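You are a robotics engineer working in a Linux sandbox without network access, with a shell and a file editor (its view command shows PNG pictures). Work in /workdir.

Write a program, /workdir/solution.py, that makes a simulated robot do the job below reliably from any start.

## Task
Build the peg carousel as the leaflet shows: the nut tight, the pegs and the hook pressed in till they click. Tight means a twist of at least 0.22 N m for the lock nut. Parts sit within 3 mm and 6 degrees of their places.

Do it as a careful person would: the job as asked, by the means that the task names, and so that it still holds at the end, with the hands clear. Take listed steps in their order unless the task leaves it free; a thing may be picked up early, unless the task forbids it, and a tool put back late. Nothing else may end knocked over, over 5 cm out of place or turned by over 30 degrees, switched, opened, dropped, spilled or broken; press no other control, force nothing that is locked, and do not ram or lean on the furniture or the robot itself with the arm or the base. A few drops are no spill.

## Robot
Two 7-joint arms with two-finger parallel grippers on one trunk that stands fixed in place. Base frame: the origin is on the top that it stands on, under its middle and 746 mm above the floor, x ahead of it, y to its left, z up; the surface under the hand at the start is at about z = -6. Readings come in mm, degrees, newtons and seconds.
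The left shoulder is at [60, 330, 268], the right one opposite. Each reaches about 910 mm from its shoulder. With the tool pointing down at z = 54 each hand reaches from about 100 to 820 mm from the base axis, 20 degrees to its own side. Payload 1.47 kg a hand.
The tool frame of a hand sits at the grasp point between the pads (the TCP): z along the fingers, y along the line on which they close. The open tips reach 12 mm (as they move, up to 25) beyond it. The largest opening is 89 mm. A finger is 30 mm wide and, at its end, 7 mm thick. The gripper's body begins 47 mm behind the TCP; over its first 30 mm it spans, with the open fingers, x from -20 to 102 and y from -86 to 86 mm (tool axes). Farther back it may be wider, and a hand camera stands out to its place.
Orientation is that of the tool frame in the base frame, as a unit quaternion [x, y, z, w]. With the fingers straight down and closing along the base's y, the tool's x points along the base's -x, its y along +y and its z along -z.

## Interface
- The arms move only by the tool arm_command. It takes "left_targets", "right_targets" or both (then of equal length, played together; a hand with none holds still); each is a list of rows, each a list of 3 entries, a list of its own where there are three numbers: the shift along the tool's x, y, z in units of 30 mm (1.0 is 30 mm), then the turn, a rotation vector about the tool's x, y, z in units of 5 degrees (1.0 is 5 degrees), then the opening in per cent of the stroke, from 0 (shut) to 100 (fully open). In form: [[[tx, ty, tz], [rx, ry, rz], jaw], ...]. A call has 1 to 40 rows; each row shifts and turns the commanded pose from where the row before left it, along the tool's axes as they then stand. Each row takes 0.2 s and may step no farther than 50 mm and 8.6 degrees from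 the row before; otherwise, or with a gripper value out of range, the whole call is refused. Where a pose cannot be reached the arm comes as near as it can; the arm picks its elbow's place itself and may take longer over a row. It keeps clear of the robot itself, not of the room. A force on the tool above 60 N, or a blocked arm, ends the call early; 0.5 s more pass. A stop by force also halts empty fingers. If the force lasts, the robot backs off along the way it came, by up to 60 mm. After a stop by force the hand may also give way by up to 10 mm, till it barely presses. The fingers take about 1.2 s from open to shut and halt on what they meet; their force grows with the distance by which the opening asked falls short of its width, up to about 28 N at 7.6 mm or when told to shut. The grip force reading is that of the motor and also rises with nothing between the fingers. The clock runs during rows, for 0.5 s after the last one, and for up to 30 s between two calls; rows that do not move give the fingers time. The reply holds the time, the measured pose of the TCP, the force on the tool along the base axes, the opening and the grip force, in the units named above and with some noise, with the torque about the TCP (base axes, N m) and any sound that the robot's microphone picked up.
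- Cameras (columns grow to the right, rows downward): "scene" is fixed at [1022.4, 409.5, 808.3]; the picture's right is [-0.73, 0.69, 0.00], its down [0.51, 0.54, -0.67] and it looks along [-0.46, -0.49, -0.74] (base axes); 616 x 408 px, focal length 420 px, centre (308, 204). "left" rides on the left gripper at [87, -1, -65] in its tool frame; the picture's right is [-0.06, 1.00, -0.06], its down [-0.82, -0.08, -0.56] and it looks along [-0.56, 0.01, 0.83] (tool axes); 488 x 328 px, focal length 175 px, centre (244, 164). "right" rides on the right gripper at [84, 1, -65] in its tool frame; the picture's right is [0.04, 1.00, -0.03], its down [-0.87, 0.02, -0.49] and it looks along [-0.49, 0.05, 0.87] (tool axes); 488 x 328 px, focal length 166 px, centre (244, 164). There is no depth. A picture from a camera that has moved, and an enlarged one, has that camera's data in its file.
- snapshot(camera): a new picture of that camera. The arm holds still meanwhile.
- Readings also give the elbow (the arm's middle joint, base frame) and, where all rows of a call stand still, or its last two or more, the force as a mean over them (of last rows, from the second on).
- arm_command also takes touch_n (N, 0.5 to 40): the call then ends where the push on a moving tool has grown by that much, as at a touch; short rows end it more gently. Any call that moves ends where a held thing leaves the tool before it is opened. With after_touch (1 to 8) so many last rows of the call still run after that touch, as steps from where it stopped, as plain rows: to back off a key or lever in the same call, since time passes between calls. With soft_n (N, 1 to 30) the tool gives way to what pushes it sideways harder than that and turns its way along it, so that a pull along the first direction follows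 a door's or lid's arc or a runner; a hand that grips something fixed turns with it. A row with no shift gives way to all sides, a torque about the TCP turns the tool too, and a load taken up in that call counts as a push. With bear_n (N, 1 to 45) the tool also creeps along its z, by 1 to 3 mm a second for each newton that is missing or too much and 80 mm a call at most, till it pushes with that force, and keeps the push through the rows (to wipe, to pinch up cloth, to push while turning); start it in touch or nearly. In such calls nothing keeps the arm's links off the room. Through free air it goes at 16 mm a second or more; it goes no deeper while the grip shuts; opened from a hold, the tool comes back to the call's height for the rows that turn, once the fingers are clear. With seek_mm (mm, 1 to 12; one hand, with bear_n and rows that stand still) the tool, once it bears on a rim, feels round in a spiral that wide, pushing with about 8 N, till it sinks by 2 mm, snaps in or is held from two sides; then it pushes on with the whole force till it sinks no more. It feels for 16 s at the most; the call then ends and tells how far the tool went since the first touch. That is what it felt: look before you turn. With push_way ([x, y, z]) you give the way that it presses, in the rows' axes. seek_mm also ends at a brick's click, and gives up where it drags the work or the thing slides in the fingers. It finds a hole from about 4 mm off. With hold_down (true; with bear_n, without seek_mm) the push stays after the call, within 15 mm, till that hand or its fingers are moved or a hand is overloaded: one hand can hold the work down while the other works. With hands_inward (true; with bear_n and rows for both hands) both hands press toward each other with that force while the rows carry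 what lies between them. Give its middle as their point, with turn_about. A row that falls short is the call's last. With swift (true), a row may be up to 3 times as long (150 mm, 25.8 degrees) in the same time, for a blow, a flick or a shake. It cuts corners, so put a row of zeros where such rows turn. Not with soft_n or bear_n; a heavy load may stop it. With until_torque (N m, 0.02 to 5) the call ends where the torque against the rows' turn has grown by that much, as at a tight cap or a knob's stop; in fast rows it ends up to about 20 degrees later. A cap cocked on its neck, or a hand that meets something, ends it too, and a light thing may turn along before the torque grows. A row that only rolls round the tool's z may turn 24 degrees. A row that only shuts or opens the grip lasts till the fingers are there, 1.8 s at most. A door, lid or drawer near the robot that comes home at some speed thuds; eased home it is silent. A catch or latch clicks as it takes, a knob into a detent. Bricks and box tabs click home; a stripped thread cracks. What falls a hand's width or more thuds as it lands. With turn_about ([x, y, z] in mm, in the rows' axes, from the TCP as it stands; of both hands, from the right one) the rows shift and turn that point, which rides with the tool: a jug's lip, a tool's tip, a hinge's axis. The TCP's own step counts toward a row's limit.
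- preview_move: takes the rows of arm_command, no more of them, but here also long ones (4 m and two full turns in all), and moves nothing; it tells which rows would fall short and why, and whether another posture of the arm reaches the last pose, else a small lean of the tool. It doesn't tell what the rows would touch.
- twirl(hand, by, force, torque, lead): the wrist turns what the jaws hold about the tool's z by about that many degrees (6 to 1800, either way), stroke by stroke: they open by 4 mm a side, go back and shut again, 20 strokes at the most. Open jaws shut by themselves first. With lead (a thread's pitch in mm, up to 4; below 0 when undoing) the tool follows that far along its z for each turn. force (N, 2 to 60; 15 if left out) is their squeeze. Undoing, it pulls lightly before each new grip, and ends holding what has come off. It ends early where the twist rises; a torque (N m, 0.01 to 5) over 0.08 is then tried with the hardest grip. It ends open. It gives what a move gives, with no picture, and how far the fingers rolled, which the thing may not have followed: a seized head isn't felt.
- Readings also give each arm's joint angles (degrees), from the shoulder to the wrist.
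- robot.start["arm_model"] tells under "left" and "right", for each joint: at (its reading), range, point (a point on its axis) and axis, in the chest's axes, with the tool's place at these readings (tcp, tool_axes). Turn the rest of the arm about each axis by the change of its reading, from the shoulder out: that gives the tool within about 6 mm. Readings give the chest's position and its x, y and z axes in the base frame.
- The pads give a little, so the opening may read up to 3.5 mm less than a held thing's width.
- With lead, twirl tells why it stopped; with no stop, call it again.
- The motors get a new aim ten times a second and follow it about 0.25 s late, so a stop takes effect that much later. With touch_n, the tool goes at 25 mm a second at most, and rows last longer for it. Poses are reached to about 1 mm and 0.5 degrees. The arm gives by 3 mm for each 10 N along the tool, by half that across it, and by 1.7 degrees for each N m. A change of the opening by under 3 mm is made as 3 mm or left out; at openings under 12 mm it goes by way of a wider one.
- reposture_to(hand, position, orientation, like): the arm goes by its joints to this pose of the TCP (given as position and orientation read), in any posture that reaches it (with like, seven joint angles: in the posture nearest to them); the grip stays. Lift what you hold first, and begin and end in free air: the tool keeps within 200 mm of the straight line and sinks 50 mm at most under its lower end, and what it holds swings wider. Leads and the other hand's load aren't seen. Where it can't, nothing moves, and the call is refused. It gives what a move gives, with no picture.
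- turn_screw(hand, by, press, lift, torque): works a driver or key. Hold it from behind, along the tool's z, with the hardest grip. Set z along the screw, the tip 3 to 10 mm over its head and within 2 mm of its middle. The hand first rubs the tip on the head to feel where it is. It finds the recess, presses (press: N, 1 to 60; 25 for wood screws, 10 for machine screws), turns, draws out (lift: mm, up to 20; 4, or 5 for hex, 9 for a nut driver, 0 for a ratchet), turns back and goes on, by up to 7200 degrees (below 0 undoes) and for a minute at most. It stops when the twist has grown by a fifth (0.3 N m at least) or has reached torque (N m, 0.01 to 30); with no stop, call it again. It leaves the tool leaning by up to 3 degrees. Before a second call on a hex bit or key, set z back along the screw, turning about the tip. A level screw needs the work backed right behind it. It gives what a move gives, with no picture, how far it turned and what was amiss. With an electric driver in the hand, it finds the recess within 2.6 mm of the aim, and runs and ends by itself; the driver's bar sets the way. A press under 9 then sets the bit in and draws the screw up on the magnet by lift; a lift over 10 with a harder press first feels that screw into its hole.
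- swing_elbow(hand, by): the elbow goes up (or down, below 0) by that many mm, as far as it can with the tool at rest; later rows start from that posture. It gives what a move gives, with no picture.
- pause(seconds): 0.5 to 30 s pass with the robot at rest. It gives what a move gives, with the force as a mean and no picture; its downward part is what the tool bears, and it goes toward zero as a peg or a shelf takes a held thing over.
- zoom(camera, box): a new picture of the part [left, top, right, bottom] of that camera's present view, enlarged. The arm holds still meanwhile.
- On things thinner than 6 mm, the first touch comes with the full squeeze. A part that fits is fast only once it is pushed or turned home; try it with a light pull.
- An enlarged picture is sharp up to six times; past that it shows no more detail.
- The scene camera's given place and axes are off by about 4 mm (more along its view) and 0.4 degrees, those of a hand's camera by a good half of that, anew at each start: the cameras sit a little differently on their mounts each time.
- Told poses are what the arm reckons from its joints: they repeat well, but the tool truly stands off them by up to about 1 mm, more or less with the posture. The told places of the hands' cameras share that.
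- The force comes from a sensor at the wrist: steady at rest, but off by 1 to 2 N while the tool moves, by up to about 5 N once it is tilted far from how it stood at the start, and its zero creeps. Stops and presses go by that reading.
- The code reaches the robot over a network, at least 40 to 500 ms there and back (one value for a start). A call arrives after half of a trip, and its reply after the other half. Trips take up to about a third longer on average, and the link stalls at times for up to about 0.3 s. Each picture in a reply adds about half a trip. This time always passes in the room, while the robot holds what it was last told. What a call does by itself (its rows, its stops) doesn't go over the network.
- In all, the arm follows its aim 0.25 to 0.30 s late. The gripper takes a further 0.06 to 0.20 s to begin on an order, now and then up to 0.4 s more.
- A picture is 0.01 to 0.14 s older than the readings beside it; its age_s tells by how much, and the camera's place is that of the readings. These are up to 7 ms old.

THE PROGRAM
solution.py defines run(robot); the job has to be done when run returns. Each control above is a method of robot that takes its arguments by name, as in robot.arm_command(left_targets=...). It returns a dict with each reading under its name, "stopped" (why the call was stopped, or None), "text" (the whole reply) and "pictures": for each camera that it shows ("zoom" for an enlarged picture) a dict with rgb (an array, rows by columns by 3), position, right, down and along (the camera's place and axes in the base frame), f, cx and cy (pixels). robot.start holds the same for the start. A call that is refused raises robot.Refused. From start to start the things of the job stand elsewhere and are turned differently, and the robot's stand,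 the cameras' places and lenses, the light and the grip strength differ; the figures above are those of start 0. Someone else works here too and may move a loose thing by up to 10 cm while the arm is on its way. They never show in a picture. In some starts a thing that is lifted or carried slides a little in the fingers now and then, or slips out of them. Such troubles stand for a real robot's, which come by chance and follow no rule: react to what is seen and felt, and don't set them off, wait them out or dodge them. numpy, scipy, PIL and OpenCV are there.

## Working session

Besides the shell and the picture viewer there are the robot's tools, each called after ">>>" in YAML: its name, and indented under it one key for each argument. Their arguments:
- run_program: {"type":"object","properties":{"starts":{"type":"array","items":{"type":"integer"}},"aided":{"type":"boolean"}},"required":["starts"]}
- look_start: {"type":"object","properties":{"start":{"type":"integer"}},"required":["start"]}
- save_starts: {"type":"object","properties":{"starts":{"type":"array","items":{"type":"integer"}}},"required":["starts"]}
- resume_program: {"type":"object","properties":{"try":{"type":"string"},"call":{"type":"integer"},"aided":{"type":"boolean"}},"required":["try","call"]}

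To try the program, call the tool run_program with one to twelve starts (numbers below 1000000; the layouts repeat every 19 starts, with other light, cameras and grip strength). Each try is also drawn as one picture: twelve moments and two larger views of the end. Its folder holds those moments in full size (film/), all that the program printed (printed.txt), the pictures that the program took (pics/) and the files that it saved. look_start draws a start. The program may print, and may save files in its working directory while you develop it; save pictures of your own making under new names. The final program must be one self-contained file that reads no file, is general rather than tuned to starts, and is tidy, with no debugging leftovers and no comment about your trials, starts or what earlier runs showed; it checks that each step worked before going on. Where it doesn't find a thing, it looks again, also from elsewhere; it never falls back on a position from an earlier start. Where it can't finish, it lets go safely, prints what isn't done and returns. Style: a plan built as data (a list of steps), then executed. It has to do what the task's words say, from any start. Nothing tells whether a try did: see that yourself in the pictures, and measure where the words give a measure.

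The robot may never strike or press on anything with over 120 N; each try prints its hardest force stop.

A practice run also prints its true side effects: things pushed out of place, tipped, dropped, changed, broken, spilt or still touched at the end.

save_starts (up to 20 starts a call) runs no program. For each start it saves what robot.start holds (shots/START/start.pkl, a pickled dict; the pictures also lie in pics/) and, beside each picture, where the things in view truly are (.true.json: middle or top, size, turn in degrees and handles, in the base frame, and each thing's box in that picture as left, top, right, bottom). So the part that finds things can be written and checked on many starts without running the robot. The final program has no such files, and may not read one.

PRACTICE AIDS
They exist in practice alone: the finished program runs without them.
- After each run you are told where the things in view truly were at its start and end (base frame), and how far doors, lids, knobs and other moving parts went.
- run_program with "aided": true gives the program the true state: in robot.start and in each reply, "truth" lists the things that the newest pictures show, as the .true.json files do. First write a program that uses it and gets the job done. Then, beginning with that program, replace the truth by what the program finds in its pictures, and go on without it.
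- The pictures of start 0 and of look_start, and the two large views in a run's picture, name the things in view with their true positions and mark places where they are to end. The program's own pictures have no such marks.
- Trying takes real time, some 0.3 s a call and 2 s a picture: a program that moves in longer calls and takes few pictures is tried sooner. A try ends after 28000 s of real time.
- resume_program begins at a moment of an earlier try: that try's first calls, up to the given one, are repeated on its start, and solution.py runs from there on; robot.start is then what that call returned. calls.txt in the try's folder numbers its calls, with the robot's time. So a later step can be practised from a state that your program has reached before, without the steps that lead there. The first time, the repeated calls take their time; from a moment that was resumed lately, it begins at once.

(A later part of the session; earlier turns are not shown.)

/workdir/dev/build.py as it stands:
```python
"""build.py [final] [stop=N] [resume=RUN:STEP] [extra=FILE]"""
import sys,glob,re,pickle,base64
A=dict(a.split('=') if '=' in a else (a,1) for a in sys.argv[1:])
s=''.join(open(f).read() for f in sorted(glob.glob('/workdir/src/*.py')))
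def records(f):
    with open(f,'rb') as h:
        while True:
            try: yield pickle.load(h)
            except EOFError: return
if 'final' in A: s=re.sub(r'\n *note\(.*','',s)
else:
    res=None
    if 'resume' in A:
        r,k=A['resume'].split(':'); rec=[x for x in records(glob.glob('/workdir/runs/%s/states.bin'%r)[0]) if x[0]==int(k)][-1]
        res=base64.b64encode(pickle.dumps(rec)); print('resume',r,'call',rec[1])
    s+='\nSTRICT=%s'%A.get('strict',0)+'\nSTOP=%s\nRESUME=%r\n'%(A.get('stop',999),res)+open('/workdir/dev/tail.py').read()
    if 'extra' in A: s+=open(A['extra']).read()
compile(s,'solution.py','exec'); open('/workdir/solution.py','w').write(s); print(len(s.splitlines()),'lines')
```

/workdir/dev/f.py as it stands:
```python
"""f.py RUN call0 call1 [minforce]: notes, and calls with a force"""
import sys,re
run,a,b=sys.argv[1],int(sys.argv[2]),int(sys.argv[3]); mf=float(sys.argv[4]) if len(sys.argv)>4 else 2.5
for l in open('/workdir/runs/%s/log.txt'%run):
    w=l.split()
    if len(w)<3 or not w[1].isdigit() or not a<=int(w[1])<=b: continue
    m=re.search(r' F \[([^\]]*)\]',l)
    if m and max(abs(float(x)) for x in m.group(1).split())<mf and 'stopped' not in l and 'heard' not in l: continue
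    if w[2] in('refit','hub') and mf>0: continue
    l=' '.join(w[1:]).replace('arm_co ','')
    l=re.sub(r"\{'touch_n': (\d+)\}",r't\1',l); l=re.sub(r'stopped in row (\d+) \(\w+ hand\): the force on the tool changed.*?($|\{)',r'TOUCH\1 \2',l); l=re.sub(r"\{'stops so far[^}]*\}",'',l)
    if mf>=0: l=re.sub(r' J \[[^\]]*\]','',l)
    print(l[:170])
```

```bash
cd /workdir; python dev/f.py 019_start0 208 245 | grep -v " try " | cut -c1-130; echo; python dev/f.py 019_start1 500 519 | grep -v " try " | cut -c1-130; echo; python dev/f.py 019_start7 183 225 | grep -v " try " | cut -c1-130;  python dev/f.py 019_start7 820 842 0 | grep -v " F \[" | cut -c1-130 | head -20; echo; python dev/f.py 019_start17 118 125 0 | cut -c1-130
```

```text
209 ==== STEP 8 set in arm 6 t 357.40
216 take arm [-359.4 -21.8 -60.2] right cost 4.95 w 25 41 tilt 0.37 2 1 truth [-0.72 -0.73 -0.47]
220 r 2 t5 [581.8 -400.5 28.2] F [-0.30 -0.20 0.30] Tz 0.01 w 40.90 TOUCH2 
220 TROUBLE set in arm 6: the right hand met something on its way
226 take arm [-359.6 -21.9 -60.3] right cost 4.90 w 25 41 tilt 0.23 2 1 truth [-0.83 -0.48 -0.38]
230 r 2 t5 [581.6 -400.8 27.3] F [0.70 0.10 0.50] Tz 0.00 w 41.20 TOUCH2 
230 TROUBLE set in arm 6: the right hand met something on its way
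236 take arm [-359.5 -21.8 -60.4] right cost 4.96 w 25 41 tilt 0.35 2 1 truth [-0.71 -0.64 -0.24]
242 handover [-160.0 0.00 70.0] [-0.00 1.00 0.00] [-0.00 -1.00 0.00] 0.09

507 take red peg [187.2 -67.4 -51.7] left cost 4.68 w 66 82 tilt 11.48 2 1 truth [10.6 41.2 -0.66]
518 l 2 [442.2 -114.8 113.7] F [0.00 0.20 -0.20] Tz 0.00 w 25.20 stopped in row 2 (left hand): the held thing left the tool; the c
518 TROUBLE set in yellow peg 6: the left arm was stopped: stopped in row 2 (left hand): the held thing left the tool; the command
519 TROUBLE set in yellow peg 6: the red peg slipped out of the fingers

184 ==== STEP 8 set in arm 6 t 287.70
189 take arm [-360.8 -104.6 -55.7] right cost 8.85 w 25 41 tilt 15.00 2 1 truth [0.64 -0.34 -0.10]
196 r 1 [707.2 -237.3 35.6] F [-1.10 -1.10 11.0] Tz -0.04 w 9.60
197 TROUBLE set in arm 6: the fingers shut to 10 mm on the arm, not 25 mm
204 take arm [-367.9 -103.2 -56.1] right cost 1.99 w 8 16 tilt 23.06 2 1 truth [-0.09 0.84 -3.69]
216 survey ((np.float64(-507.89482816776615), np.float64(-227.89482816776615)), array([-205. , 36.76487526])) #51
216 found [6, 1, 6, 6, 1]
216 TROUBLE set in arm 6: the arm is no longer where it was seen
220 take arm [-367.2 -103.1 -59.3] right cost 0.67 w 8 24 tilt 7.16 2 1 truth [0.15 0.18 -0.45]
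820 pressed 16 [0.37 0.43 0.39] [array([-1. , 0.6, 0.6]), array([-1.8, -0.9, 14.4])]
823 ==== STEP 36 set the hook on t 1308.20
829 refit hook 0.05 445 [-10.6 3.63 -0.31 2.78 11.1 -0.31] #353
837 survey ((np.float64(-9.628275694760958), np.float64(270.371724305239)), array([-205. , 40.67588242])) #354
837 try hook 0.81 [92.4 -115.0 -52.0] 5 0.89 853
837 found [6, 1, 6, 6, 1]
837 TROUBLE set the hook on: the hook is no longer where it was seen
841 refit hook 0.89 447 [0.29 0.05 -0.01 0.46 -0.51 -1.79] #355
841 take hook [75.6 -137.5 -56.2] left cost 1.76 w 18 34 tilt 13.43 2 1

118 refit arm 0.96 529 [0.36 0.39 -1.32 2.14 -0.27 -0.02] #13
118 take arm [-237.5 68.5 -47.4] right cost 1.58 w 12 28 tilt 28.14 2 1 truth [1.00 0.39 1.01]
119 repost r 0 [434.3 -255.2 105.8] F [0.80 -0.20 -0.40] Tz -0.03 w 88.80
120 r 1 [434.3 -255.1 105.6] F [0.70 -0.20 -0.40] Tz -0.02 w 28.10
121 refit arm 0.99 244 [-0.15 0.55 0.00 -0.01 -0.00 -0.23] #14
122 r 2 t5 [459.6 -277.3 43.7] F [0.40 0.00 -0.40] Tz -0.01 w 28.10
123 r 1 t5 [459.1 -277.1 43.8] F [0.40 -0.10 -0.30] Tz -0.01 w 28.10
124 r 1 [459.1 -277.1 43.7] F [0.40 -0.10 -0.20] Tz 0.00 w 11.90
125 r 2 t14 [458.8 -277.4 113.5] F [0.70 -0.40 -0.60] Tz -0.01 w 0.00 stopped in row 2 (right hand): the held thing left the tool;
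125 TROUBLE set in arm 3: the arm slipped out of the fingers
```

```bash
cd /workdir; export OMP_NUM_THREADS=1 OPENBLAS_NUM_THREADS=1; (timeout 500 python dev/mock.py 6 11 0 > tmp/o0.txt 2>&1 &) ; timeout 500 python dev/mock.py 17 1 7 > tmp/o1.txt 2>&1; sleep 20; cut -c1-600 tmp/o0.txt tmp/o1.txt; python dev/build.py
```

```text
019_start6 71s 525 arm 6: arm had to be raked out first | free what lies under rack: red had to be raked out first | red 1: red has to be taken anew
019_start11 58s 444 arm 2: arm has to be taken anew | free what lies under rack: yellow had to be raked out first | set lock nut on: no lock nut is to be seen | FAIL [] | red 1: red has to be taken anew
019_start0 46s 469 arm 4: arm has to be taken anew | yellow 2: yellow has to be taken anew
019_start17 198s 537 free what lies under rack: a yellow lay in way of yellow | free what lies under rack: yellow had to be raked out first
019_start1 60s 532 arm 6: arm has to be taken anew | yellow 2: yellow has to be taken anew | yellow 6: a red lay in way of yellow
019_start7 49s 450 red 6: a hook lay in way of red | red 6: red has to be taken anew
2127 lines
```

>>> run_program:
  starts: [44,55,48,50,53,40,41,42,43,46,47,51]
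  aided: true

```text
start 44: the program ran to its end; ended at 2295 s after 1229 calls; force stops 0; side effects: none; picture: runs/020_start44/film.png
truly, at the start (base frame, mm): carousel arm middle [552.0, -432.0, 18.0], turned 70.0 degrees; carousel arm middle [505.0, -371.0, 20.0], turned 75.0 degrees; carousel arm middle [508.0, -249.0, 10.0], turned 163.0 degrees; carousel arm middle [305.0, -437.0, 10.0], turned 10.0 degrees; carousel arm middle [415.0, -418.0, 19.0], turned 3.0 degrees; carousel arm middle [398.0, -205.0, 10.0], turned 98.0 degrees; hanging peg middle [469.0, 150.0, 44.0], turned 68.0 degrees; hanging peg middle [591.0, 68.0, 44.0], turned -111.0 degrees; hanging peg middle [526.0, 184.0, 44.0], turned 24.0 degrees; hanging peg middle [482.0, 196.0, 44.0], turned 74.0 degrees; hanging peg middle [615.0, 161.0, 44.0], turned 134.0 degrees; hanging peg middle [659.0, 69.0, 13.0], turned -124.0 degrees; hanging peg middle [546.0, 80.0, 44.0], turned 139.0 degrees; hanging peg middle [502.0, 92.0, 44.0], turned -155.0 degrees; hanging peg middle [569.0, 30.0, 13.0], turned 165.0 degrees; hanging peg middle [600.0, 117.0, 13.0], turned 112.0 degrees
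truly, at the end (base frame, mm): carousel arm middle [456.0, -67.0, 62.0], turned 137.0 degrees; carousel arm middle [493.0, -188.0, 62.0], turned -101.0 degrees; carousel arm middle [562.0, -166.0, 62.0], turned -41.0 degrees; carousel arm middle [526.0, -46.0, 61.0], turned 76.0 degrees; carousel arm middle [439.0, -139.0, 62.0], turned -161.0 degrees; carousel arm middle [578.0, -96.0, 62.0], turned 17.0 degrees; hanging peg middle [575.0, -97.0, 52.0], turned 56.0 degrees; hanging peg middle [560.0, -164.0, 52.0], turned -63.0 degrees; hanging peg middle [525.0, -49.0, 52.0], turned -4.0 degrees; hanging peg middle [458.0, -69.0, 52.0], turned 30.0 degrees; hanging peg middle [441.0, -138.0, 52.0], turned 76.0 degrees; hanging peg middle [493.0, -185.0, 52.0], turned -23.0 degrees; hanging peg middle [619.0, -83.0, 52.0], turned 67.0 degrees; hanging peg middle [536.0, -4.0, 52.0], turned -139.0 degrees; hanging peg middle [485.0, -231.0, 52.0], turned 178.0 degrees; hanging peg middle [594.0, -194.0, 52.0], turned -153.0 degrees
end 2838 s 1229 calls

start 55: the program ran to its end; ended at 1660 s after 1054 calls; force stops 0; side effects: none; picture: runs/020_start55/film.png
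truly, at the start (base frame, mm): carousel arm middle [610.0, -273.0, 21.0], turned 88.0 degrees; carousel arm middle [568.0, -272.0, 21.0], turned 88.0 degrees; carousel arm middle [494.0, -203.0, 16.0], turned 98.0 degrees; carousel arm middle [635.0, -164.0, 6.0], turned 27.0 degrees; carousel arm middle [438.0, -257.0, 20.0], turned 138.0 degrees; carousel arm middle [391.0, -320.0, 21.0], turned 77.0 degrees; hanging peg middle [466.0, 179.0, 45.0], turned 58.0 degrees; hanging peg middle [565.0, 221.0, 14.0], turned -73.0 degrees; hanging peg middle [516.0, 273.0, 45.0], turned 19.0 degrees; hanging peg middle [514.0, 225.0, 45.0], turned -4.0 degrees; hanging peg middle [424.0, 277.0, 45.0], turned 10.0 degrees; hanging peg middle [599.0, 173.0, 14.0], turned -120.0 degrees; hanging peg middle [562.0, 271.0, 45.0], turned -133.0 degrees; hanging peg middle [420.0, 181.0, 45.0], turned -84.0 degrees; hanging peg middle [397.0, 147.0, 14.0], turned -75.0 degrees; hanging peg middle [422.0, 229.0, 45.0], turned -1.0 degrees
truly, at the end (base frame, mm): carousel arm middle [513.0, -96.0, 63.0], turned -92.0 degrees; carousel arm middle [577.0, -64.0, 63.0], turned -33.0 degrees; carousel arm middle [456.0, 16.0, 63.0], turned 148.0 degrees; carousel arm middle [582.0, 8.0, 63.0], turned 26.0 degrees; carousel arm middle [452.0, -56.0, 63.0], turned -153.0 degrees; carousel arm middle [523.0, 49.0, 63.0], turned 85.0 degrees; hanging peg middle [458.0, 15.0, 54.0], turned 58.0 degrees; hanging peg middle [523.0, 46.0, 54.0], turned 179.0 degrees; hanging peg middle [580.0, 7.0, 54.0], turned 32.0 degrees; hanging peg middle [454.0, -55.0, 54.0], turned -19.0 degrees; hanging peg middle [575.0, -62.0, 54.0], turned 24.0 degrees; hanging peg middle [513.0, -93.0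, 54.0], turned -117.0 degrees; hanging peg middle [413.0, -76.0, 54.0], turned 152.0 degrees; hanging peg middle [621.0, 27.0, 54.0], turned -145.0 degrees; hanging peg middle [614.0, -87.0, 54.0], turned 42.0 degrees; hanging peg middle [419.0, 39.0, 54.0], turned -45.0 degrees
end 2216 s 1054 calls

start 48: the program ran to its end; ended at 1394 s after 918 calls; force stops 0; side effects: none; picture: runs/020_start48/film.png
truly, at the start (base frame, mm): carousel arm middle [568.0, -237.0, 24.0], turned 79.0 degrees; carousel arm middle [527.0, -229.0, 24.0], turned 79.0 degrees; carousel arm middle [485.0, -221.0, 24.0], turned 79.0 degrees; carousel arm middle [444.0, -213.0, 24.0], turned 79.0 degrees; carousel arm middle [403.0, -206.0, 24.0], turned 79.0 degrees; carousel arm middle [362.0, -198.0, 24.0], turned 79.0 degrees; hanging peg middle [582.0, 215.0, 49.0], turned -7.0 degrees; hanging peg middle [510.0, 326.0, 49.0], turned 39.0 degrees; hanging peg middle [546.0, 270.0, 49.0], turned -164.0 degrees; hanging peg middle [537.0, 223.0, 49.0], turned 180.0 degrees; hanging peg middle [464.0, 335.0, 49.0], turned 70.0 degrees; hanging peg middle [634.0, 298.0, 17.0], turned -99.0 degrees; hanging peg middle [600.0, 309.0, 49.0], turned -30.0 degrees; hanging peg middle [438.0, 202.0, 17.0], turned 139.0 degrees; hanging peg middle [651.0, 222.0, 17.0], turned 13.0 degrees; hanging peg middle [492.0, 232.0, 49.0], turned -78.0 degrees
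truly, at the end (base frame, mm): carousel arm middle [496.0, -46.0, 66.0], turned -102.0 degrees; carousel arm middle [565.0, -24.0, 66.0], turned -43.0 degrees; carousel arm middle [531.0, 96.0, 66.0], turned 74.0 degrees; carousel arm middle [442.0, 4.0, 66.0], turned -162.0 degrees; carousel arm middle [582.0, 45.0, 66.0], turned 16.0 degrees; carousel arm middle [458.0, 75.0, 66.0], turned 138.0 degrees; hanging peg middle [497.0, -43.0, 57.0], turned -7.0 degrees; hanging peg middle [460.0, 73.0, 57.0], turned 24.0 degrees; hanging peg middle [579.0, 44.0, 57.0], turned 178.0 degrees; hanging peg middle [445.0, 5.0, 57.0], turned 133.0 degrees; hanging peg middle [563.0, -23.0, 57.0], turned 37.0 degrees; hanging peg middle [530.0, 93.0, 57.0], turned 132.0 degrees; hanging peg middle [401.0, -10.0, 57.0], turned -48.0 degrees; hanging peg middle [596.0, -54.0, 57.0], turned 21.0 degrees; hanging peg middle [487.0, -88.0, 57.0], turned -15.0 degrees; hanging peg middle [542.0, 137.0, 57.0], turned -80.0 degrees
end 1883 s 918 calls

start 50: the program ran to its end; ended at 1907 s after 948 calls; force stops 0; side effects: none; picture: runs/020_start50/film.png
truly, at the start (base frame, mm): carousel arm middle [566.0, -296.0, 22.0], turned 81.0 degrees; carousel arm middle [525.0, -290.0, 22.0], turned 81.0 degrees; carousel arm middle [593.0, -193.0, 9.0], turned -11.0 degrees; carousel arm middle [442.0, -277.0, 22.0], turned 81.0 degrees; carousel arm middle [401.0, -270.0, 22.0], turned 81.0 degrees; carousel arm middle [359.0, -263.0, 22.0], turned 81.0 degrees; hanging peg middle [483.0, 217.0, 47.0], turned 18.0 degrees; hanging peg middle [536.0, 258.0, 47.0], turned -85.0 degrees; hanging peg middle [623.0, 252.0, 16.0], turned -179.0 degrees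; hanging peg middle [613.0, 210.0, 16.0], turned -15.0 degrees; hanging peg middle [647.0, 159.0, 16.0], turned -91.0 degrees; hanging peg middle [566.0, 156.0, 47.0], turned -97.0 degrees; hanging peg middle [402.0, 270.0, 10.0], turned -170.0 degrees; hanging peg middle [365.0, 149.0, 3.0], turned -7.0 degrees; hanging peg middle [438.0, 225.0, 47.0], turned 137.0 degrees; hanging peg middle [574.0, 203.0, 47.0], turned -4.0 degrees
truly, at the end (base frame, mm): carousel arm middle [498.0, -110.0, 64.0], turned -92.0 degrees; carousel arm middle [562.0, -78.0, 64.0], turned -33.0 degrees; carousel arm middle [507.0, 36.0, 64.0], turned 86.0 degrees; carousel arm middle [442.0, 5.0, 64.0], turned 145.0 degrees; carousel arm middle [436.0, -68.0, 64.0], turned -154.0 degrees; carousel arm middle [568.0, -6.0, 64.0], turned 25.0 degrees; hanging peg middle [565.0, -7.0, 55.0], turned -22.0 degrees; hanging peg middle [439.0, -67.0, 55.0], turned -125.0 degrees; hanging peg middle [445.0, 3.0, 55.0], turned 118.0 degrees; hanging peg middle [507.0, 33.0, 55.0], turned 176.0 degrees; hanging peg middle [498.0, -107.0, 55.0], turned -180.0 degrees; hanging peg middle [560.0, -76.0, 55.0], turned -137.0 degrees; hanging peg middle [598.0, -102.0, 55.0], turned -64.0 degrees; hanging peg middle [496.0, -153.0, 55.0], turned 94.0 degrees; hanging peg middle [607.0, 12.0, 55.0], turned 82.0 degrees; hanging peg middle [397.0, -87.0, 55.0], turned -77.0 degrees
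end 2421 s 948 calls

start 53: the program ran to its end; ended at 1261 s after 800 calls; force stops 0; side effects: none; picture: runs/020_start53/film.png
truly, at the start (base frame, mm): carousel arm middle [676.0, -147.0, 21.0], turned -92.0 degrees; carousel arm middle [609.0, -140.0, 22.0], turned 118.0 degrees; carousel arm middle [653.0, -37.0, 7.0], turned 37.0 degrees; carousel arm middle [540.0, -177.0, 22.0], turned 105.0 degrees; carousel arm middle [485.0, -171.0, 21.0], turned 92.0 degrees; carousel arm middle [459.0, -236.0, 22.0], turned 107.0 degrees; hanging peg middle [344.0, 233.0, 47.0], turned -22.0 degrees; hanging peg middle [376.0, 291.0, 47.0], turned -52.0 degrees; hanging peg middle [363.0, 338.0, 47.0], turned -31.0 degrees; hanging peg middle [433.0, 257.0, 47.0], turned 111.0 degrees; hanging peg middle [477.0, 269.0, 47.0], turned 106.0 degrees; hanging peg middle [548.0, 294.0, 15.0], turned -114.0 degrees; hanging peg middle [319.0, 326.0, 47.0], turned -114.0 degrees; hanging peg middle [332.0, 279.0, 47.0], turned -120.0 degrees; hanging peg middle [388.0, 245.0, 47.0], turned 85.0 degrees; hanging peg middle [528.0, 252.0, 15.0], turned 161.0 degrees
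truly, at the end (base frame, mm): carousel arm middle [481.0, 138.0, 64.0], turned 102.0 degrees; carousel arm middle [566.0, 45.0, 64.0], turned -18.0 degrees; carousel arm middle [427.0, 90.0, 64.0], turned 162.0 degrees; carousel arm middle [514.0, -3.0, 64.0], turned -74.0 degrees; carousel arm middle [442.0, 18.0, 64.0], turned -138.0 degrees; carousel arm middle [551.0, 116.0, 64.0], turned 42.0 degrees; hanging peg middle [444.0, 20.0, 55.0], turned -72.0 degrees; hanging peg middle [430.0, 89.0, 55.0], turned -56.0 degrees; hanging peg middle [482.0, 135.0, 55.0], turned -63.0 degrees; hanging peg middle [549.0, 114.0, 55.0], turned 65.0 degrees; hanging peg middle [563.0, 46.0, 55.0], turned 58.0 degrees; hanging peg middle [513.0, -1.0, 55.0], turned -166.0 degrees; hanging peg middle [386.0, 103.0, 55.0], turned -177.0 degrees; hanging peg middle [583.0, 144.0, 55.0], turned -78.0 degrees; hanging peg middle [473.0, 180.0, 55.0], turned 67.0 degrees; hanging peg middle [607.0, 32.0, 55.0], turned 168.0 degrees
end 1668 s 800 calls

start 40: the program ran to its end; ended at 2293 s after 1389 calls; force stops 0; side effects: none; picture: runs/020_start40/film.png
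truly, at the start (base frame, mm): carousel arm middle [563.0, -134.0, 25.0], turned -98.0 degrees; carousel arm middle [516.0, -100.0, 25.0], turned 77.0 degrees; carousel arm middle [475.0, -91.0, 25.0], turned 77.0 degrees; carousel arm middle [457.0, 9.0, 16.0], turned -19.0 degrees; carousel arm middle [393.0, -72.0, 25.0], turned 77.0 degrees; carousel arm middle [352.0, -63.0, 25.0], turned 77.0 degrees; hanging peg middle [552.0, 398.0, 50.0], turned 172.0 degrees; hanging peg middle [518.0, 455.0, 50.0], turned -153.0 degrees; hanging peg middle [452.0, 372.0, 50.0], turned 109.0 degrees; hanging peg middle [542.0, 351.0, 50.0], turned -13.0 degrees; hanging peg middle [608.0, 435.0, 50.0], turned 1.0 degrees; hanging peg middle [644.0, 337.0, 19.0], turned -134.0 degrees; hanging peg middle [449.0, 493.0, 18.0], turned 77.0 degrees; hanging peg middle [587.0, 341.0, 50.0], turned -106.0 degrees; hanging peg middle [635.0, 407.0, 19.0], turned -151.0 degrees; hanging peg middle [592.0, 309.0, 19.0], turned 165.0 degrees
truly, at the end (base frame, mm): carousel arm middle [458.0, 205.0, 67.0], turned 135.0 degrees; carousel arm middle [492.0, 83.0, 67.0], turned -103.0 degrees; carousel arm middle [561.0, 101.0, 67.0], turned -45.0 degrees; carousel arm middle [528.0, 224.0, 67.0], turned 76.0 degrees; carousel arm middle [439.0, 135.0, 67.0], turned -165.0 degrees; carousel arm middle [580.0, 172.0, 67.0], turned 15.0 degrees; hanging peg middle [460.0, 203.0, 58.0], turned 156.0 degrees; hanging peg middle [528.0, 221.0, 58.0], turned -169.0 degrees; hanging peg middle [442.0, 136.0, 58.0], turned 76.0 degrees; hanging peg middle [578.0, 171.0, 58.0], turned -18.0 degrees; hanging peg middle [559.0, 103.0, 58.0], turned -62.0 degrees; hanging peg middle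 [493.0, 86.0, 58.0], turned -92.0 degrees; hanging peg middle [483.0, 41.0, 58.0], turned 168.0 degrees; hanging peg middle [397.0, 124.0, 58.0], turned -108.0 degrees; hanging peg middle [539.0, 266.0, 58.0], turned -19.0 degrees; hanging peg middle [591.0, 71.0, 58.0], turned 138.0 degrees
end 2658 s 1389 calls

start 41: the program ran to its end; ended at 1474 s after 943 calls; force stops 0; side effects: none; picture: runs/020_start41/film.png
truly, at the start (base frame, mm): carousel arm middle [637.0, -277.0, 20.0], turned 98.0 degrees; carousel arm middle [563.0, -226.0, 19.0], turned -98.0 degrees; carousel arm middle [459.0, -207.0, 10.0], turned 175.0 degrees; carousel arm middle [512.0, -294.0, 20.0], turned 98.0 degrees; carousel arm middle [470.0, -299.0, 20.0], turned 98.0 degrees; carousel arm middle [453.0, -393.0, 5.0], turned -164.0 degrees; hanging peg middle [506.0, 156.0, 44.0], turned -70.0 degrees; hanging peg middle [626.0, 176.0, 1.0], turned 95.0 degrees; hanging peg middle [369.0, 137.0, 44.0], turned -157.0 degrees; hanging peg middle [460.0, 150.0, 44.0], turned 146.0 degrees; hanging peg middle [522.0, 261.0, 13.0], turned -89.0 degrees; hanging peg middle [554.0, 170.0, 13.0], turned -132.0 degrees; hanging peg middle [527.0, 210.0, 13.0], turned 178.0 degrees; hanging peg middle [362.0, 185.0, 44.0], turned 167.0 degrees; hanging peg middle [455.0, 101.0, 13.0], turned -2.0 degrees; hanging peg middle [447.0, 245.0, 44.0], turned -32.0 degrees
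truly, at the end (base frame, mm): carousel arm middle [520.0, -117.0, 62.0], turned -73.0 degrees; carousel arm middle [481.0, 23.0, 62.0], turned 105.0 degrees; carousel arm middle [551.0, 4.0, 62.0], turned 46.0 degrees; carousel arm middle [569.0, -68.0, 62.0], turned -17.0 degrees; carousel arm middle [449.0, -99.0, 62.0], turned -134.0 degrees; carousel arm middle [430.0, -28.0, 62.0], turned 164.0 degrees; hanging peg middle [549.0, 3.0, 53.0], turned -91.0 degrees; hanging peg middle [519.0, -114.0, 53.0], turned -165.0 degrees; hanging peg middle [432.0, -28.0, 53.0], turned -135.0 degrees; hanging peg middle [482.0, 20.0, 53.0], turned 139.0 degrees; hanging peg middle [450.0, -97.0, 53.0], turned -119.0 degrees; hanging peg middle [567.0, -67.0, 53.0], turned -7.0 degrees; hanging peg middle [470.0, 65.0, 53.0], turned 150.0 degrees; hanging peg middle [611.0, -81.0, 53.0], turned 79.0 degrees; hanging peg middle [533.0, -158.0, 53.0], turned -158.0 degrees; hanging peg middle [581.0, 36.0, 53.0], turned -10.0 degrees
end 2093 s 943 calls

start 42: the program ran to its end; ended at 1565 s after 912 calls; force stops 0; side effects: none; picture: runs/020_start42/film.png
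truly, at the start (base frame, mm): carousel arm middle [645.0, -308.0, 17.0], turned -99.0 degrees; carousel arm middle [583.0, -292.0, 18.0], turned 96.0 degrees; carousel arm middle [541.0, -297.0, 18.0], turned 96.0 degrees; carousel arm middle [623.0, -115.0, 8.0], turned 100.0 degrees; carousel arm middle [459.0, -205.0, 8.0], turned -174.0 degrees; carousel arm middle [416.0, -311.0, 18.0], turned 96.0 degrees; hanging peg middle [406.0, 185.0, 42.0], turned -147.0 degrees; hanging peg middle [590.0, 192.0, 11.0], turned -98.0 degrees; hanging peg middle [412.0, 138.0, 42.0], turned 155.0 degrees; hanging peg middle [503.0, 148.0, 42.0], turned 47.0 degrees; hanging peg middle [539.0, 194.0, 11.0], turned -154.0 degrees; hanging peg middle [498.0, 196.0, 42.0], turned 71.0 degrees; hanging peg middle [575.0, 153.0, 11.0], turned -81.0 degrees; hanging peg middle [404.0, 91.0, 11.0], turned -169.0 degrees; hanging peg middle [361.0, 180.0, 42.0], turned -110.0 degrees; hanging peg middle [447.0, 238.0, 42.0], turned -34.0 degrees
truly, at the end (base frame, mm): carousel arm middle [429.0, -21.0, 60.0], turned 153.0 degrees; carousel arm middle [499.0, -126.0, 60.0], turned -85.0 degrees; carousel arm middle [558.0, -88.0, 60.0], turned -28.0 degrees; carousel arm middle [492.0, 19.0, 60.0], turned 91.0 degrees; carousel arm middle [556.0, -16.0, 60.0], turned 31.0 degrees; carousel arm middle [433.0, -93.0, 60.0], turned -147.0 degrees; hanging peg middle [492.0, 16.0, 50.0], turned -164.0 degrees; hanging peg middle [556.0, -86.0, 50.0], turned -97.0 degrees; hanging peg middle [431.0, -22.0, 50.0], turned 121.0 degrees; hanging peg middle [435.0, -92.0, 50.0], turned 52.0 degrees; hanging peg middle [499.0, -124.0, 50.0], turned -170.0 degrees; hanging peg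 middle [554.0, -18.0, 50.0], turned 51.0 degrees; hanging peg middle [503.0, -170.0, 50.0], turned -159.0 degrees; hanging peg middle [596.0, -108.0, 50.0], turned 145.0 degrees; hanging peg middle [396.0, -117.0, 50.0], turned 172.0 degrees; hanging peg middle [491.0, 62.0, 50.0], turned -69.0 degrees
end 2052 s 912 calls

start 43: the program ran to its end; ended at 1764 s after 900 calls; force stops 0; side effects: none; picture: runs/020_start43/film.png
truly, at the start (base frame, mm): carousel arm middle [640.0, -295.0, 19.0], turned 94.0 degrees; carousel arm middle [598.0, -298.0, 19.0], turned 94.0 degrees; carousel arm middle [511.0, -304.0, 9.0], turned 157.0 degrees; carousel arm middle [685.0, -381.0, -2.0], turned 20.0 degrees; carousel arm middle [617.0, -189.0, 9.0], turned -150.0 degrees; carousel arm middle [390.0, -351.0, 5.0], turned 91.0 degrees; hanging peg middle [400.0, 185.0, 43.0], turned 54.0 degrees; hanging peg middle [443.0, 236.0, 43.0], turned -131.0 degrees; hanging peg middle [569.0, 241.0, 12.0], turned 30.0 degrees; hanging peg middle [495.0, 143.0, 43.0], turned -111.0 degrees; hanging peg middle [397.0, 233.0, 43.0], turned 5.0 degrees; hanging peg middle [541.0, 146.0, 43.0], turned -20.0 degrees; hanging peg middle [534.0, 241.0, 43.0], turned -66.0 degrees; hanging peg middle [403.0, 137.0, 43.0], turned 174.0 degrees; hanging peg middle [538.0, 194.0, 43.0], turned 12.0 degrees; hanging peg middle [574.0, 181.0, 12.0], turned -168.0 degrees
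truly, at the end (base frame, mm): carousel arm middle [527.0, -129.0, 61.0], turned -84.0 degrees; carousel arm middle [586.0, -89.0, 61.0], turned -27.0 degrees; carousel arm middle [460.0, -96.0, 61.0], turned -147.0 degrees; carousel arm middle [456.0, -24.0, 61.0], turned 153.0 degrees; carousel arm middle [582.0, -18.0, 61.0], turned 32.0 degrees; carousel arm middle [517.0, 16.0, 61.0], turned 92.0 degrees; hanging peg middle [583.0, -88.0, 51.0], turned 23.0 degrees; hanging peg middle [458.0, -25.0, 51.0], turned -161.0 degrees; hanging peg middle [517.0, 13.0, 51.0], turned 6.0 degrees; hanging peg middle [580.0, -20.0, 51.0], turned -159.0 degrees; hanging peg middle [462.0, -95.0, 51.0], turned -70.0 degrees; hanging peg middle [526.0, -126.0, 51.0], turned -78.0 degrees; hanging peg middle [619.0, 4.0, 51.0], turned -98.0 degrees; hanging peg middle [417.0, -4.0, 51.0], turned 142.0 degrees; hanging peg middle [423.0, -120.0, 51.0], turned -3.0 degrees; hanging peg middle [624.0, -109.0, 51.0], turned 128.0 degrees
end 2378 s 900 calls

start 46: the program ran to its end; ended at 43 s after 41 calls; force stops 1, the hardest at 83 N; side effects: airer was pushed out of place; yellow towel was pushed out of place; airer is still touched; yellow towel is still touched; picture: runs/020_start46/film.png
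truly, at the start (base frame, mm): carousel arm middle [608.0, -309.0, 26.0], turned -103.0 degrees; carousel arm middle [566.0, -280.0, 26.0], turned 85.0 degrees; carousel arm middle [525.0, -276.0, 26.0], turned 85.0 degrees; carousel arm middle [483.0, -272.0, 26.0], turned 85.0 degrees; carousel arm middle [468.0, -163.0, 16.0], turned -9.0 degrees; carousel arm middle [407.0, -249.0, 26.0], turned 67.0 degrees; hanging peg middle [417.0, 216.0, 19.0], turned -88.0 degrees; hanging peg middle [643.0, 170.0, 19.0], turned 134.0 degrees; hanging peg middle [578.0, 167.0, 51.0], turned 156.0 degrees; hanging peg middle [491.0, 223.0, 51.0], turned 111.0 degrees; hanging peg middle [587.0, 263.0, 51.0], turned 8.0 degrees; hanging peg middle [582.0, 215.0, 51.0], turned 147.0 degrees; hanging peg middle [449.0, 275.0, 51.0], turned 17.0 degrees; hanging peg middle [532.0, 171.0, 51.0], turned -116.0 degrees; hanging peg middle [441.0, 180.0, 51.0], turned 149.0 degrees; hanging peg middle [633.0, 212.0, 19.0], turned 11.0 degrees
truly, at the end (base frame, mm): carousel arm middle [608.0, -309.0, 26.0], turned -103.0 degrees; carousel arm middle [566.0, -280.0, 26.0], turned 85.0 degrees; carousel arm middle [525.0, -276.0, 26.0], turned 85.0 degrees; carousel arm middle [483.0, -272.0, 26.0], turned 85.0 degrees; carousel arm middle [468.0, -163.0, 16.0], turned -9.0 degrees; carousel arm middle [407.0, -249.0, 26.0], turned 67.0 degrees; hanging peg middle [417.0, 216.0, 19.0], turned -88.0 degrees; hanging peg middle [643.0, 170.0, 19.0], turned 134.0 degrees; hanging peg middle [578.0, 167.0, 51.0], turned 156.0 degrees; hanging peg middle [491.0, 223.0, 51.0], turned 111.0 degrees; hanging peg middle [587.0, 263.0, 51.0], turned 8.0 degrees; hanging peg middle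 [582.0, 215.0, 51.0], turned 147.0 degrees; hanging peg middle [449.0, 275.0, 51.0], turned 17.0 degrees; hanging peg middle [532.0, 171.0, 51.0], turned -116.0 degrees; hanging peg middle [441.0, 180.0, 51.0], turned 149.0 degrees; hanging peg middle [633.0, 212.0, 19.0], turned 11.0 degrees
FAILED 0
FAILED 38
end 313 s 41 calls

start 47: the program ran to its end; ended at 1375 s after 931 calls; force stops 0; side effects: none; picture: runs/020_start47/film.png
truly, at the start (base frame, mm): carousel arm middle [674.0, -252.0, 4.0], turned -111.0 degrees; carousel arm middle [605.0, -104.0, 9.0], turned 110.0 degrees; carousel arm middle [523.0, -236.0, 19.0], turned 91.0 degrees; carousel arm middle [481.0, -236.0, 19.0], turned 91.0 degrees; carousel arm middle [416.0, -123.0, 9.0], turned -38.0 degrees; carousel arm middle [363.0, -293.0, 10.0], turned -114.0 degrees; hanging peg middle [436.0, 257.0, 44.0], turned -11.0 degrees; hanging peg middle [579.0, 177.0, 13.0], turned -14.0 degrees; hanging peg middle [564.0, 227.0, 12.0], turned -105.0 degrees; hanging peg middle [482.0, 258.0, 44.0], turned 143.0 degrees; hanging peg middle [527.0, 307.0, 44.0], turned 119.0 degrees; hanging peg middle [633.0, 222.0, 8.0], turned -57.0 degrees; hanging peg middle [564.0, 295.0, 12.0], turned -170.0 degrees; hanging peg middle [390.0, 256.0, 44.0], turned 21.0 degrees; hanging peg middle [391.0, 208.0, 44.0], turned -3.0 degrees; hanging peg middle [481.0, 306.0, 44.0], turned 29.0 degrees
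truly, at the end (base frame, mm): carousel arm middle [502.0, 83.0, 61.0], turned 88.0 degrees; carousel arm middle [564.0, 44.0, 61.0], turned 27.0 degrees; carousel arm middle [500.0, -62.0, 61.0], turned -88.0 degrees; carousel arm middle [561.0, -27.0, 61.0], turned -31.0 degrees; carousel arm middle [435.0, -24.0, 61.0], turned -151.0 degrees; carousel arm middle [438.0, 49.0, 61.0], turned 148.0 degrees; hanging peg middle [502.0, 81.0, 52.0], turned -43.0 degrees; hanging peg middle [559.0, -26.0, 52.0], turned -45.0 degrees; hanging peg middle [438.0, -22.0, 52.0], turned 138.0 degrees; hanging peg middle [440.0, 48.0, 52.0], turned 93.0 degrees; hanging peg middle [561.0, 43.0, 52.0], turned 115.0 degrees; hanging peg middle [499.0, -59.0, 52.0], turned 166.0 degrees; hanging peg middle [501.0, -105.0, 52.0], turned -89.0 degrees; hanging peg middle [603.0, 63.0, 52.0], turned -43.0 degrees; hanging peg middle [398.0, -45.0, 52.0], turned -65.0 degrees; hanging peg middle [503.0, 127.0, 52.0], turned 12.0 degrees
end 1876 s 931 calls

start 51: the program ran to its end; ended at 1368 s after 865 calls; force stops 0; side effects: none; picture: runs/020_start51/film.png
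truly, at the start (base frame, mm): carousel arm middle [669.0, -207.0, 10.0], turned 124.0 degrees; carousel arm middle [576.0, -152.0, 20.0], turned 101.0 degrees; carousel arm middle [524.0, -141.0, 20.0], turned 106.0 degrees; carousel arm middle [622.0, -6.0, 4.0], turned 125.0 degrees; carousel arm middle [490.0, -247.0, 17.0], turned 87.0 degrees; carousel arm middle [411.0, -183.0, 20.0], turned 101.0 degrees; hanging peg middle [480.0, 395.0, 14.0], turned 34.0 degrees; hanging peg middle [463.0, 281.0, 45.0], turned -20.0 degrees; hanging peg middle [310.0, 350.0, 45.0], turned 161.0 degrees; hanging peg middle [539.0, 291.0, 14.0], turned -155.0 degrees; hanging peg middle [445.0, 376.0, 45.0], turned 114.0 degrees; hanging peg middle [409.0, 320.0, 45.0], turned -46.0 degrees; hanging peg middle [328.0, 255.0, 45.0], turned 168.0 degrees; hanging peg middle [373.0, 264.0, 45.0], turned 163.0 degrees; hanging peg middle [494.0, 310.0, 14.0], turned -179.0 degrees; hanging peg middle [400.0, 367.0, 45.0], turned 102.0 degrees
truly, at the end (base frame, mm): carousel arm middle [457.0, 151.0, 62.0], turned 99.0 degrees; carousel arm middle [483.0, 8.0, 62.0], turned -77.0 degrees; carousel arm middle [400.0, 103.0, 62.0], turned 161.0 degrees; carousel arm middle [414.0, 32.0, 62.0], turned -138.0 degrees; carousel arm middle [524.0, 127.0, 62.0], turned 42.0 degrees; carousel arm middle [537.0, 56.0, 62.0], turned -18.0 degrees; hanging peg middle [535.0, 57.0, 53.0], turned -88.0 degrees; hanging peg middle [416.0, 33.0, 53.0], turned -65.0 degrees; hanging peg middle [403.0, 103.0, 53.0], turned 131.0 degrees; hanging peg middle [483.0, 11.0, 53.0], turned -175.0 degrees; hanging peg middle [522.0, 125.0, 53.0], turned 85.0 degrees; hanging peg middle [458.0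, 148.0, 53.0], turned -74.0 degrees; hanging peg middle [382.0, 3.0, 53.0], turned 110.0 degrees; hanging peg middle [359.0, 117.0, 53.0], turned 148.0 degrees; hanging peg middle [493.0, -34.0, 53.0], turned 146.0 degrees; hanging peg middle [556.0, 156.0, 53.0], turned 118.0 degrees
end 2073 s 865 calls
```

```bash
cd /workdir; head -50 runs/020_start46/log.txt | cut -c1-150 | grep -v "^ *[0-9]* *[0-9]* *$" | head -24; for d in runs/020_*; do echo "== $d $(grep 'hub spotted' $d/log.txt | head -1 | cut -c24-30)"; [ $d != runs/020_start46 ] && grep -E "TROUBLE|EXC|FAILED|leant" $d/log.txt | grep -v "is built" | sed 's/TROUBLE//; s/set in //; s/  */ /g' | cut -c6-110; done
```

```text
   0    0   ==== STEP 0 find the hub t 0.00
   0    1   hub spotted 0.53 [340.0 288.0 66.0]
   1    2   hub spotted 0.92 [530.0 -26.0 66.0]
  14    3       repost l 0  [515.0 588.7 360.1] F [0.20 -0.50 0.40] Tz 0.00 w 88.90 J [-38, 11, 4, 81, 11, 89, 111] stopped (left hand): the arm was b
  14    3   TROUBLE find the hub: the left arm was stopped: stopped (left hand): the arm was blocked (forearm on something outside); the commanded pos
  16    4   hub spotted 0.87 [526.0 -42.0 66.0]
  27    5       repost l 0  [546.7 522.5 353.0] F [0.00 0.00 0.90] Tz 0.00 w 88.90 J [-34, 12, 5, 82, 15, 89, 102] stopped (left hand): the force on t
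  27    5   TROUBLE find the hub: the left arm was stopped: stopped (left hand): the force on the tool passed its limit at 83 N (the readings are from
  31    6   hub spotted 0.64 [234.0 326.0 66.0]
  37    7   hub spotted 0.92 [530.0 -26.0 66.0]
  53    8       repost l 0  [549.7 516.2 354.6] F [0.00 -0.30 1.00] Tz 0.00 w 88.90 J [-34, 12, 5, 81, 16, 90, 101] stopped (left hand): the arm was b
  53    8   TROUBLE find the hub: the left arm was stopped: stopped (left hand): the arm was blocked; the commanded pose is now the measured one
  57    9   hub spotted 0.64 [234.0 324.0 66.0]
  62   10   hub spotted 0.92 [530.0 -26.0 66.0]
  74   11       repost l 0  [554.6 502.4 356.2] F [-0.50 -0.80 1.90] Tz 0.02 w 88.90 J [-33, 12, 6, 81, 17, 90, 98] stopped (left hand): the arm was b
  74   11   TROUBLE find the hub: the left arm was stopped: stopped (left hand): the arm was blocked; the commanded pose is now the measured one
  78   12   hub spotted 0.64 [236.0 324.0 66.0]
  82   13   hub spotted 0.92 [530.0 -26.0 66.0]
  96   14       repost l 0  [557.6 496.8 357.6] F [-0.10 0.10 0.90] Tz 0.00 w 88.90 J [-33, 13, 6, 81, 18, 90, 97] stopped (left hand): the arm was bl
  96   14   TROUBLE find the hub: the left arm was stopped: stopped (left hand): the arm was blocked (forearm on something outside); the commanded pos
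  99   15   hub spotted 0.71 [526.0 -16.0 66.0]
 102   16   hub spotted 0.92 [530.0 -26.0 66.0]
 112   17       repost l 0  [568.6 464.1 364.8] F [0.20 -0.90 1.20] Tz 0.00 w 88.90 J [-32, 12, 8, 80, 20, 91, 92] stopped (left hand): the arm was bl
 112   17   TROUBLE find the hub: the left arm was stopped: stopped (left hand): the arm was blocked (forearm on something outside); the commanded pos
== runs/020_start40  0.88 [
425 set the lock nut on: no lock nut is to be seen
496 set the lock nut on: no lock nut is to be seen
567 set the lock nut on: no lock nut is to be seen
638 set the lock nut on: no lock nut is to be seen
945 red peg 1: the red peg has to be taken anew
1122 red peg 6: a hook lay in the way of the red peg
1138 red peg 6: the red peg has to be taken anew
1216 arm_co l 2 {'touch_n': 5} [592.2 73.6 198.7] F [0.10 0.40 -1.50] Tz -0.03 w 0.00 J [-26, 63, 89, 85,
1216 press in red peg 2: the left hand met something on its way
1217 arm_co l 1 {'touch_n': 14} [591.0 73.2 195.2] F [-0.60 -0.40 -0.40] Tz -0.03 w 0.00 J [-26, 63, 89, 
1218 arm_co r 1 {'touch_n': 14} [456.8 202.3 133.6] F [0.30 0.40 -0.30] Tz -0.05 w 0.00 J [43, 46, 16, 66
1219 arm_co r 1 {'touch_n': 14} [457.0 202.2 133.3] F [0.30 0.30 -0.20] Tz -0.04 w 0.00 J [43, 46, 16, 66
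1220 arm_co r 1 {'touch_n': 14} [457.0 202.2 133.3] F [0.40 0.20 -0.30] Tz -0.05 w 0.00 J [43, 46, 16, 66
1221 arm_co r 1 {'touch_n': 14} [457.0 202.2 133.3] F [0.30 0.10 -0.30] Tz -0.05 w 0.00 J [43, 46, 16, 66
1222 repost l 0 [566.9 452.7 335.7] F [-0.90 -1.60 -1.20] Tz 0.03 w 0.00 J [-29, 28, 1, 64, 29, 110, 54] 
1321 set the hook on: the hook is no longer where it was seen
1346 set the hook on: the hook had to be raked out first
== runs/020_start41  0.94 [
572 red peg 1: the red peg has to be taken anew
723 red peg 6: a hook lay in the way of the red peg
887 set the hook on: the hook is no longer where it was seen
== runs/020_start42  0.92 [
313 yellow peg 1: the yellow peg has to be taken anew
589 red peg 2: the red peg has to be taken anew
840 set the hook on: the left arm was stopped: stopped (left hand): the held thing left the tool; the com
841 set the hook on: the hook slipped out of the fingers
== runs/020_start43  0.94 [
457 yellow peg 6: a hook lay in the way of the yellow peg
846 set the hook on: the hook is no longer where it was seen
== runs/020_start44  0.93 [
235 arm 6: the fingers shut to 8 mm on the arm, not 25 mm
249 arm 6: the arm is no longer where it was seen
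278 arm 6: the arm slipped out of the fingers
408 free what lies under the rack: a yellow peg lay in the way of the red peg
451 free what lies under the rack: the red peg had to be raked out first
792 red peg 1: the red peg has to be taken anew
812 red peg 1: the red peg has to be taken anew
1115 set the hook on: the hook slipped out of the fingers
== runs/020_start46  0.53 [
== runs/020_start47  0.96 [
444 yellow peg 3: the yellow peg has to be taken anew
635 red peg 1: the red peg cannot be seated as it is held
657 red peg 1: the red peg is no longer where it was seen
== runs/020_start48  0.85 [
434 yellow peg 6: a hook lay in the way of the yellow peg
446 yellow peg 6: the yellow peg has to be taken anew
595 red peg 2: the red peg has to be taken anew
626 red peg 2: the red peg has slid too far to be passed on
869 set the hook on: the hook is no longer where it was seen
== runs/020_start50  0.90 [
455 yellow peg 5: a hook lay in the way of the yellow peg
890 set the hook on: the hook is no longer where it was seen
== runs/020_start51  0.89 [
 repost l 0 [526.1 370.2 330.2] F [-0.10 -0.40 -0.60] Tz 0.06 w 88.70 J [2, 13, -28, 89, 36, 102, 52] {'t
== runs/020_start53  0.92 [
498 red peg 1: the red peg has to be taken anew
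== runs/020_start55  0.93 [
233 free what lies under the rack: a yellow peg lay in the way of the yellow peg
274 free what lies under the rack: the yellow peg had to be raked out first
342 free what lies under the rack: the yellow peg had to be raked out first
607 yellow peg 6: a hook lay in the way of the yellow peg
979 set the hook on: the hook is no longer where it was seen
992 set the hook on: the fingers shut to 0 mm on the hook, not 46 mm
1008 set the hook on: the fingers shut to 6 mm on the hook, not 46 mm
```

```bash
cd /workdir; ls runs/020_start46/pics | head; ls runs/020_start46
```

```text
000_left.json
000_left.png
000_right.json
000_right.png
000_scene.json
000_scene.png
001_zoom.json
001_zoom.png
002_zoom.json
002_zoom.png
calls.txt
film
film.png
log.txt
pics
printed.txt
solution.py
states.bin
```

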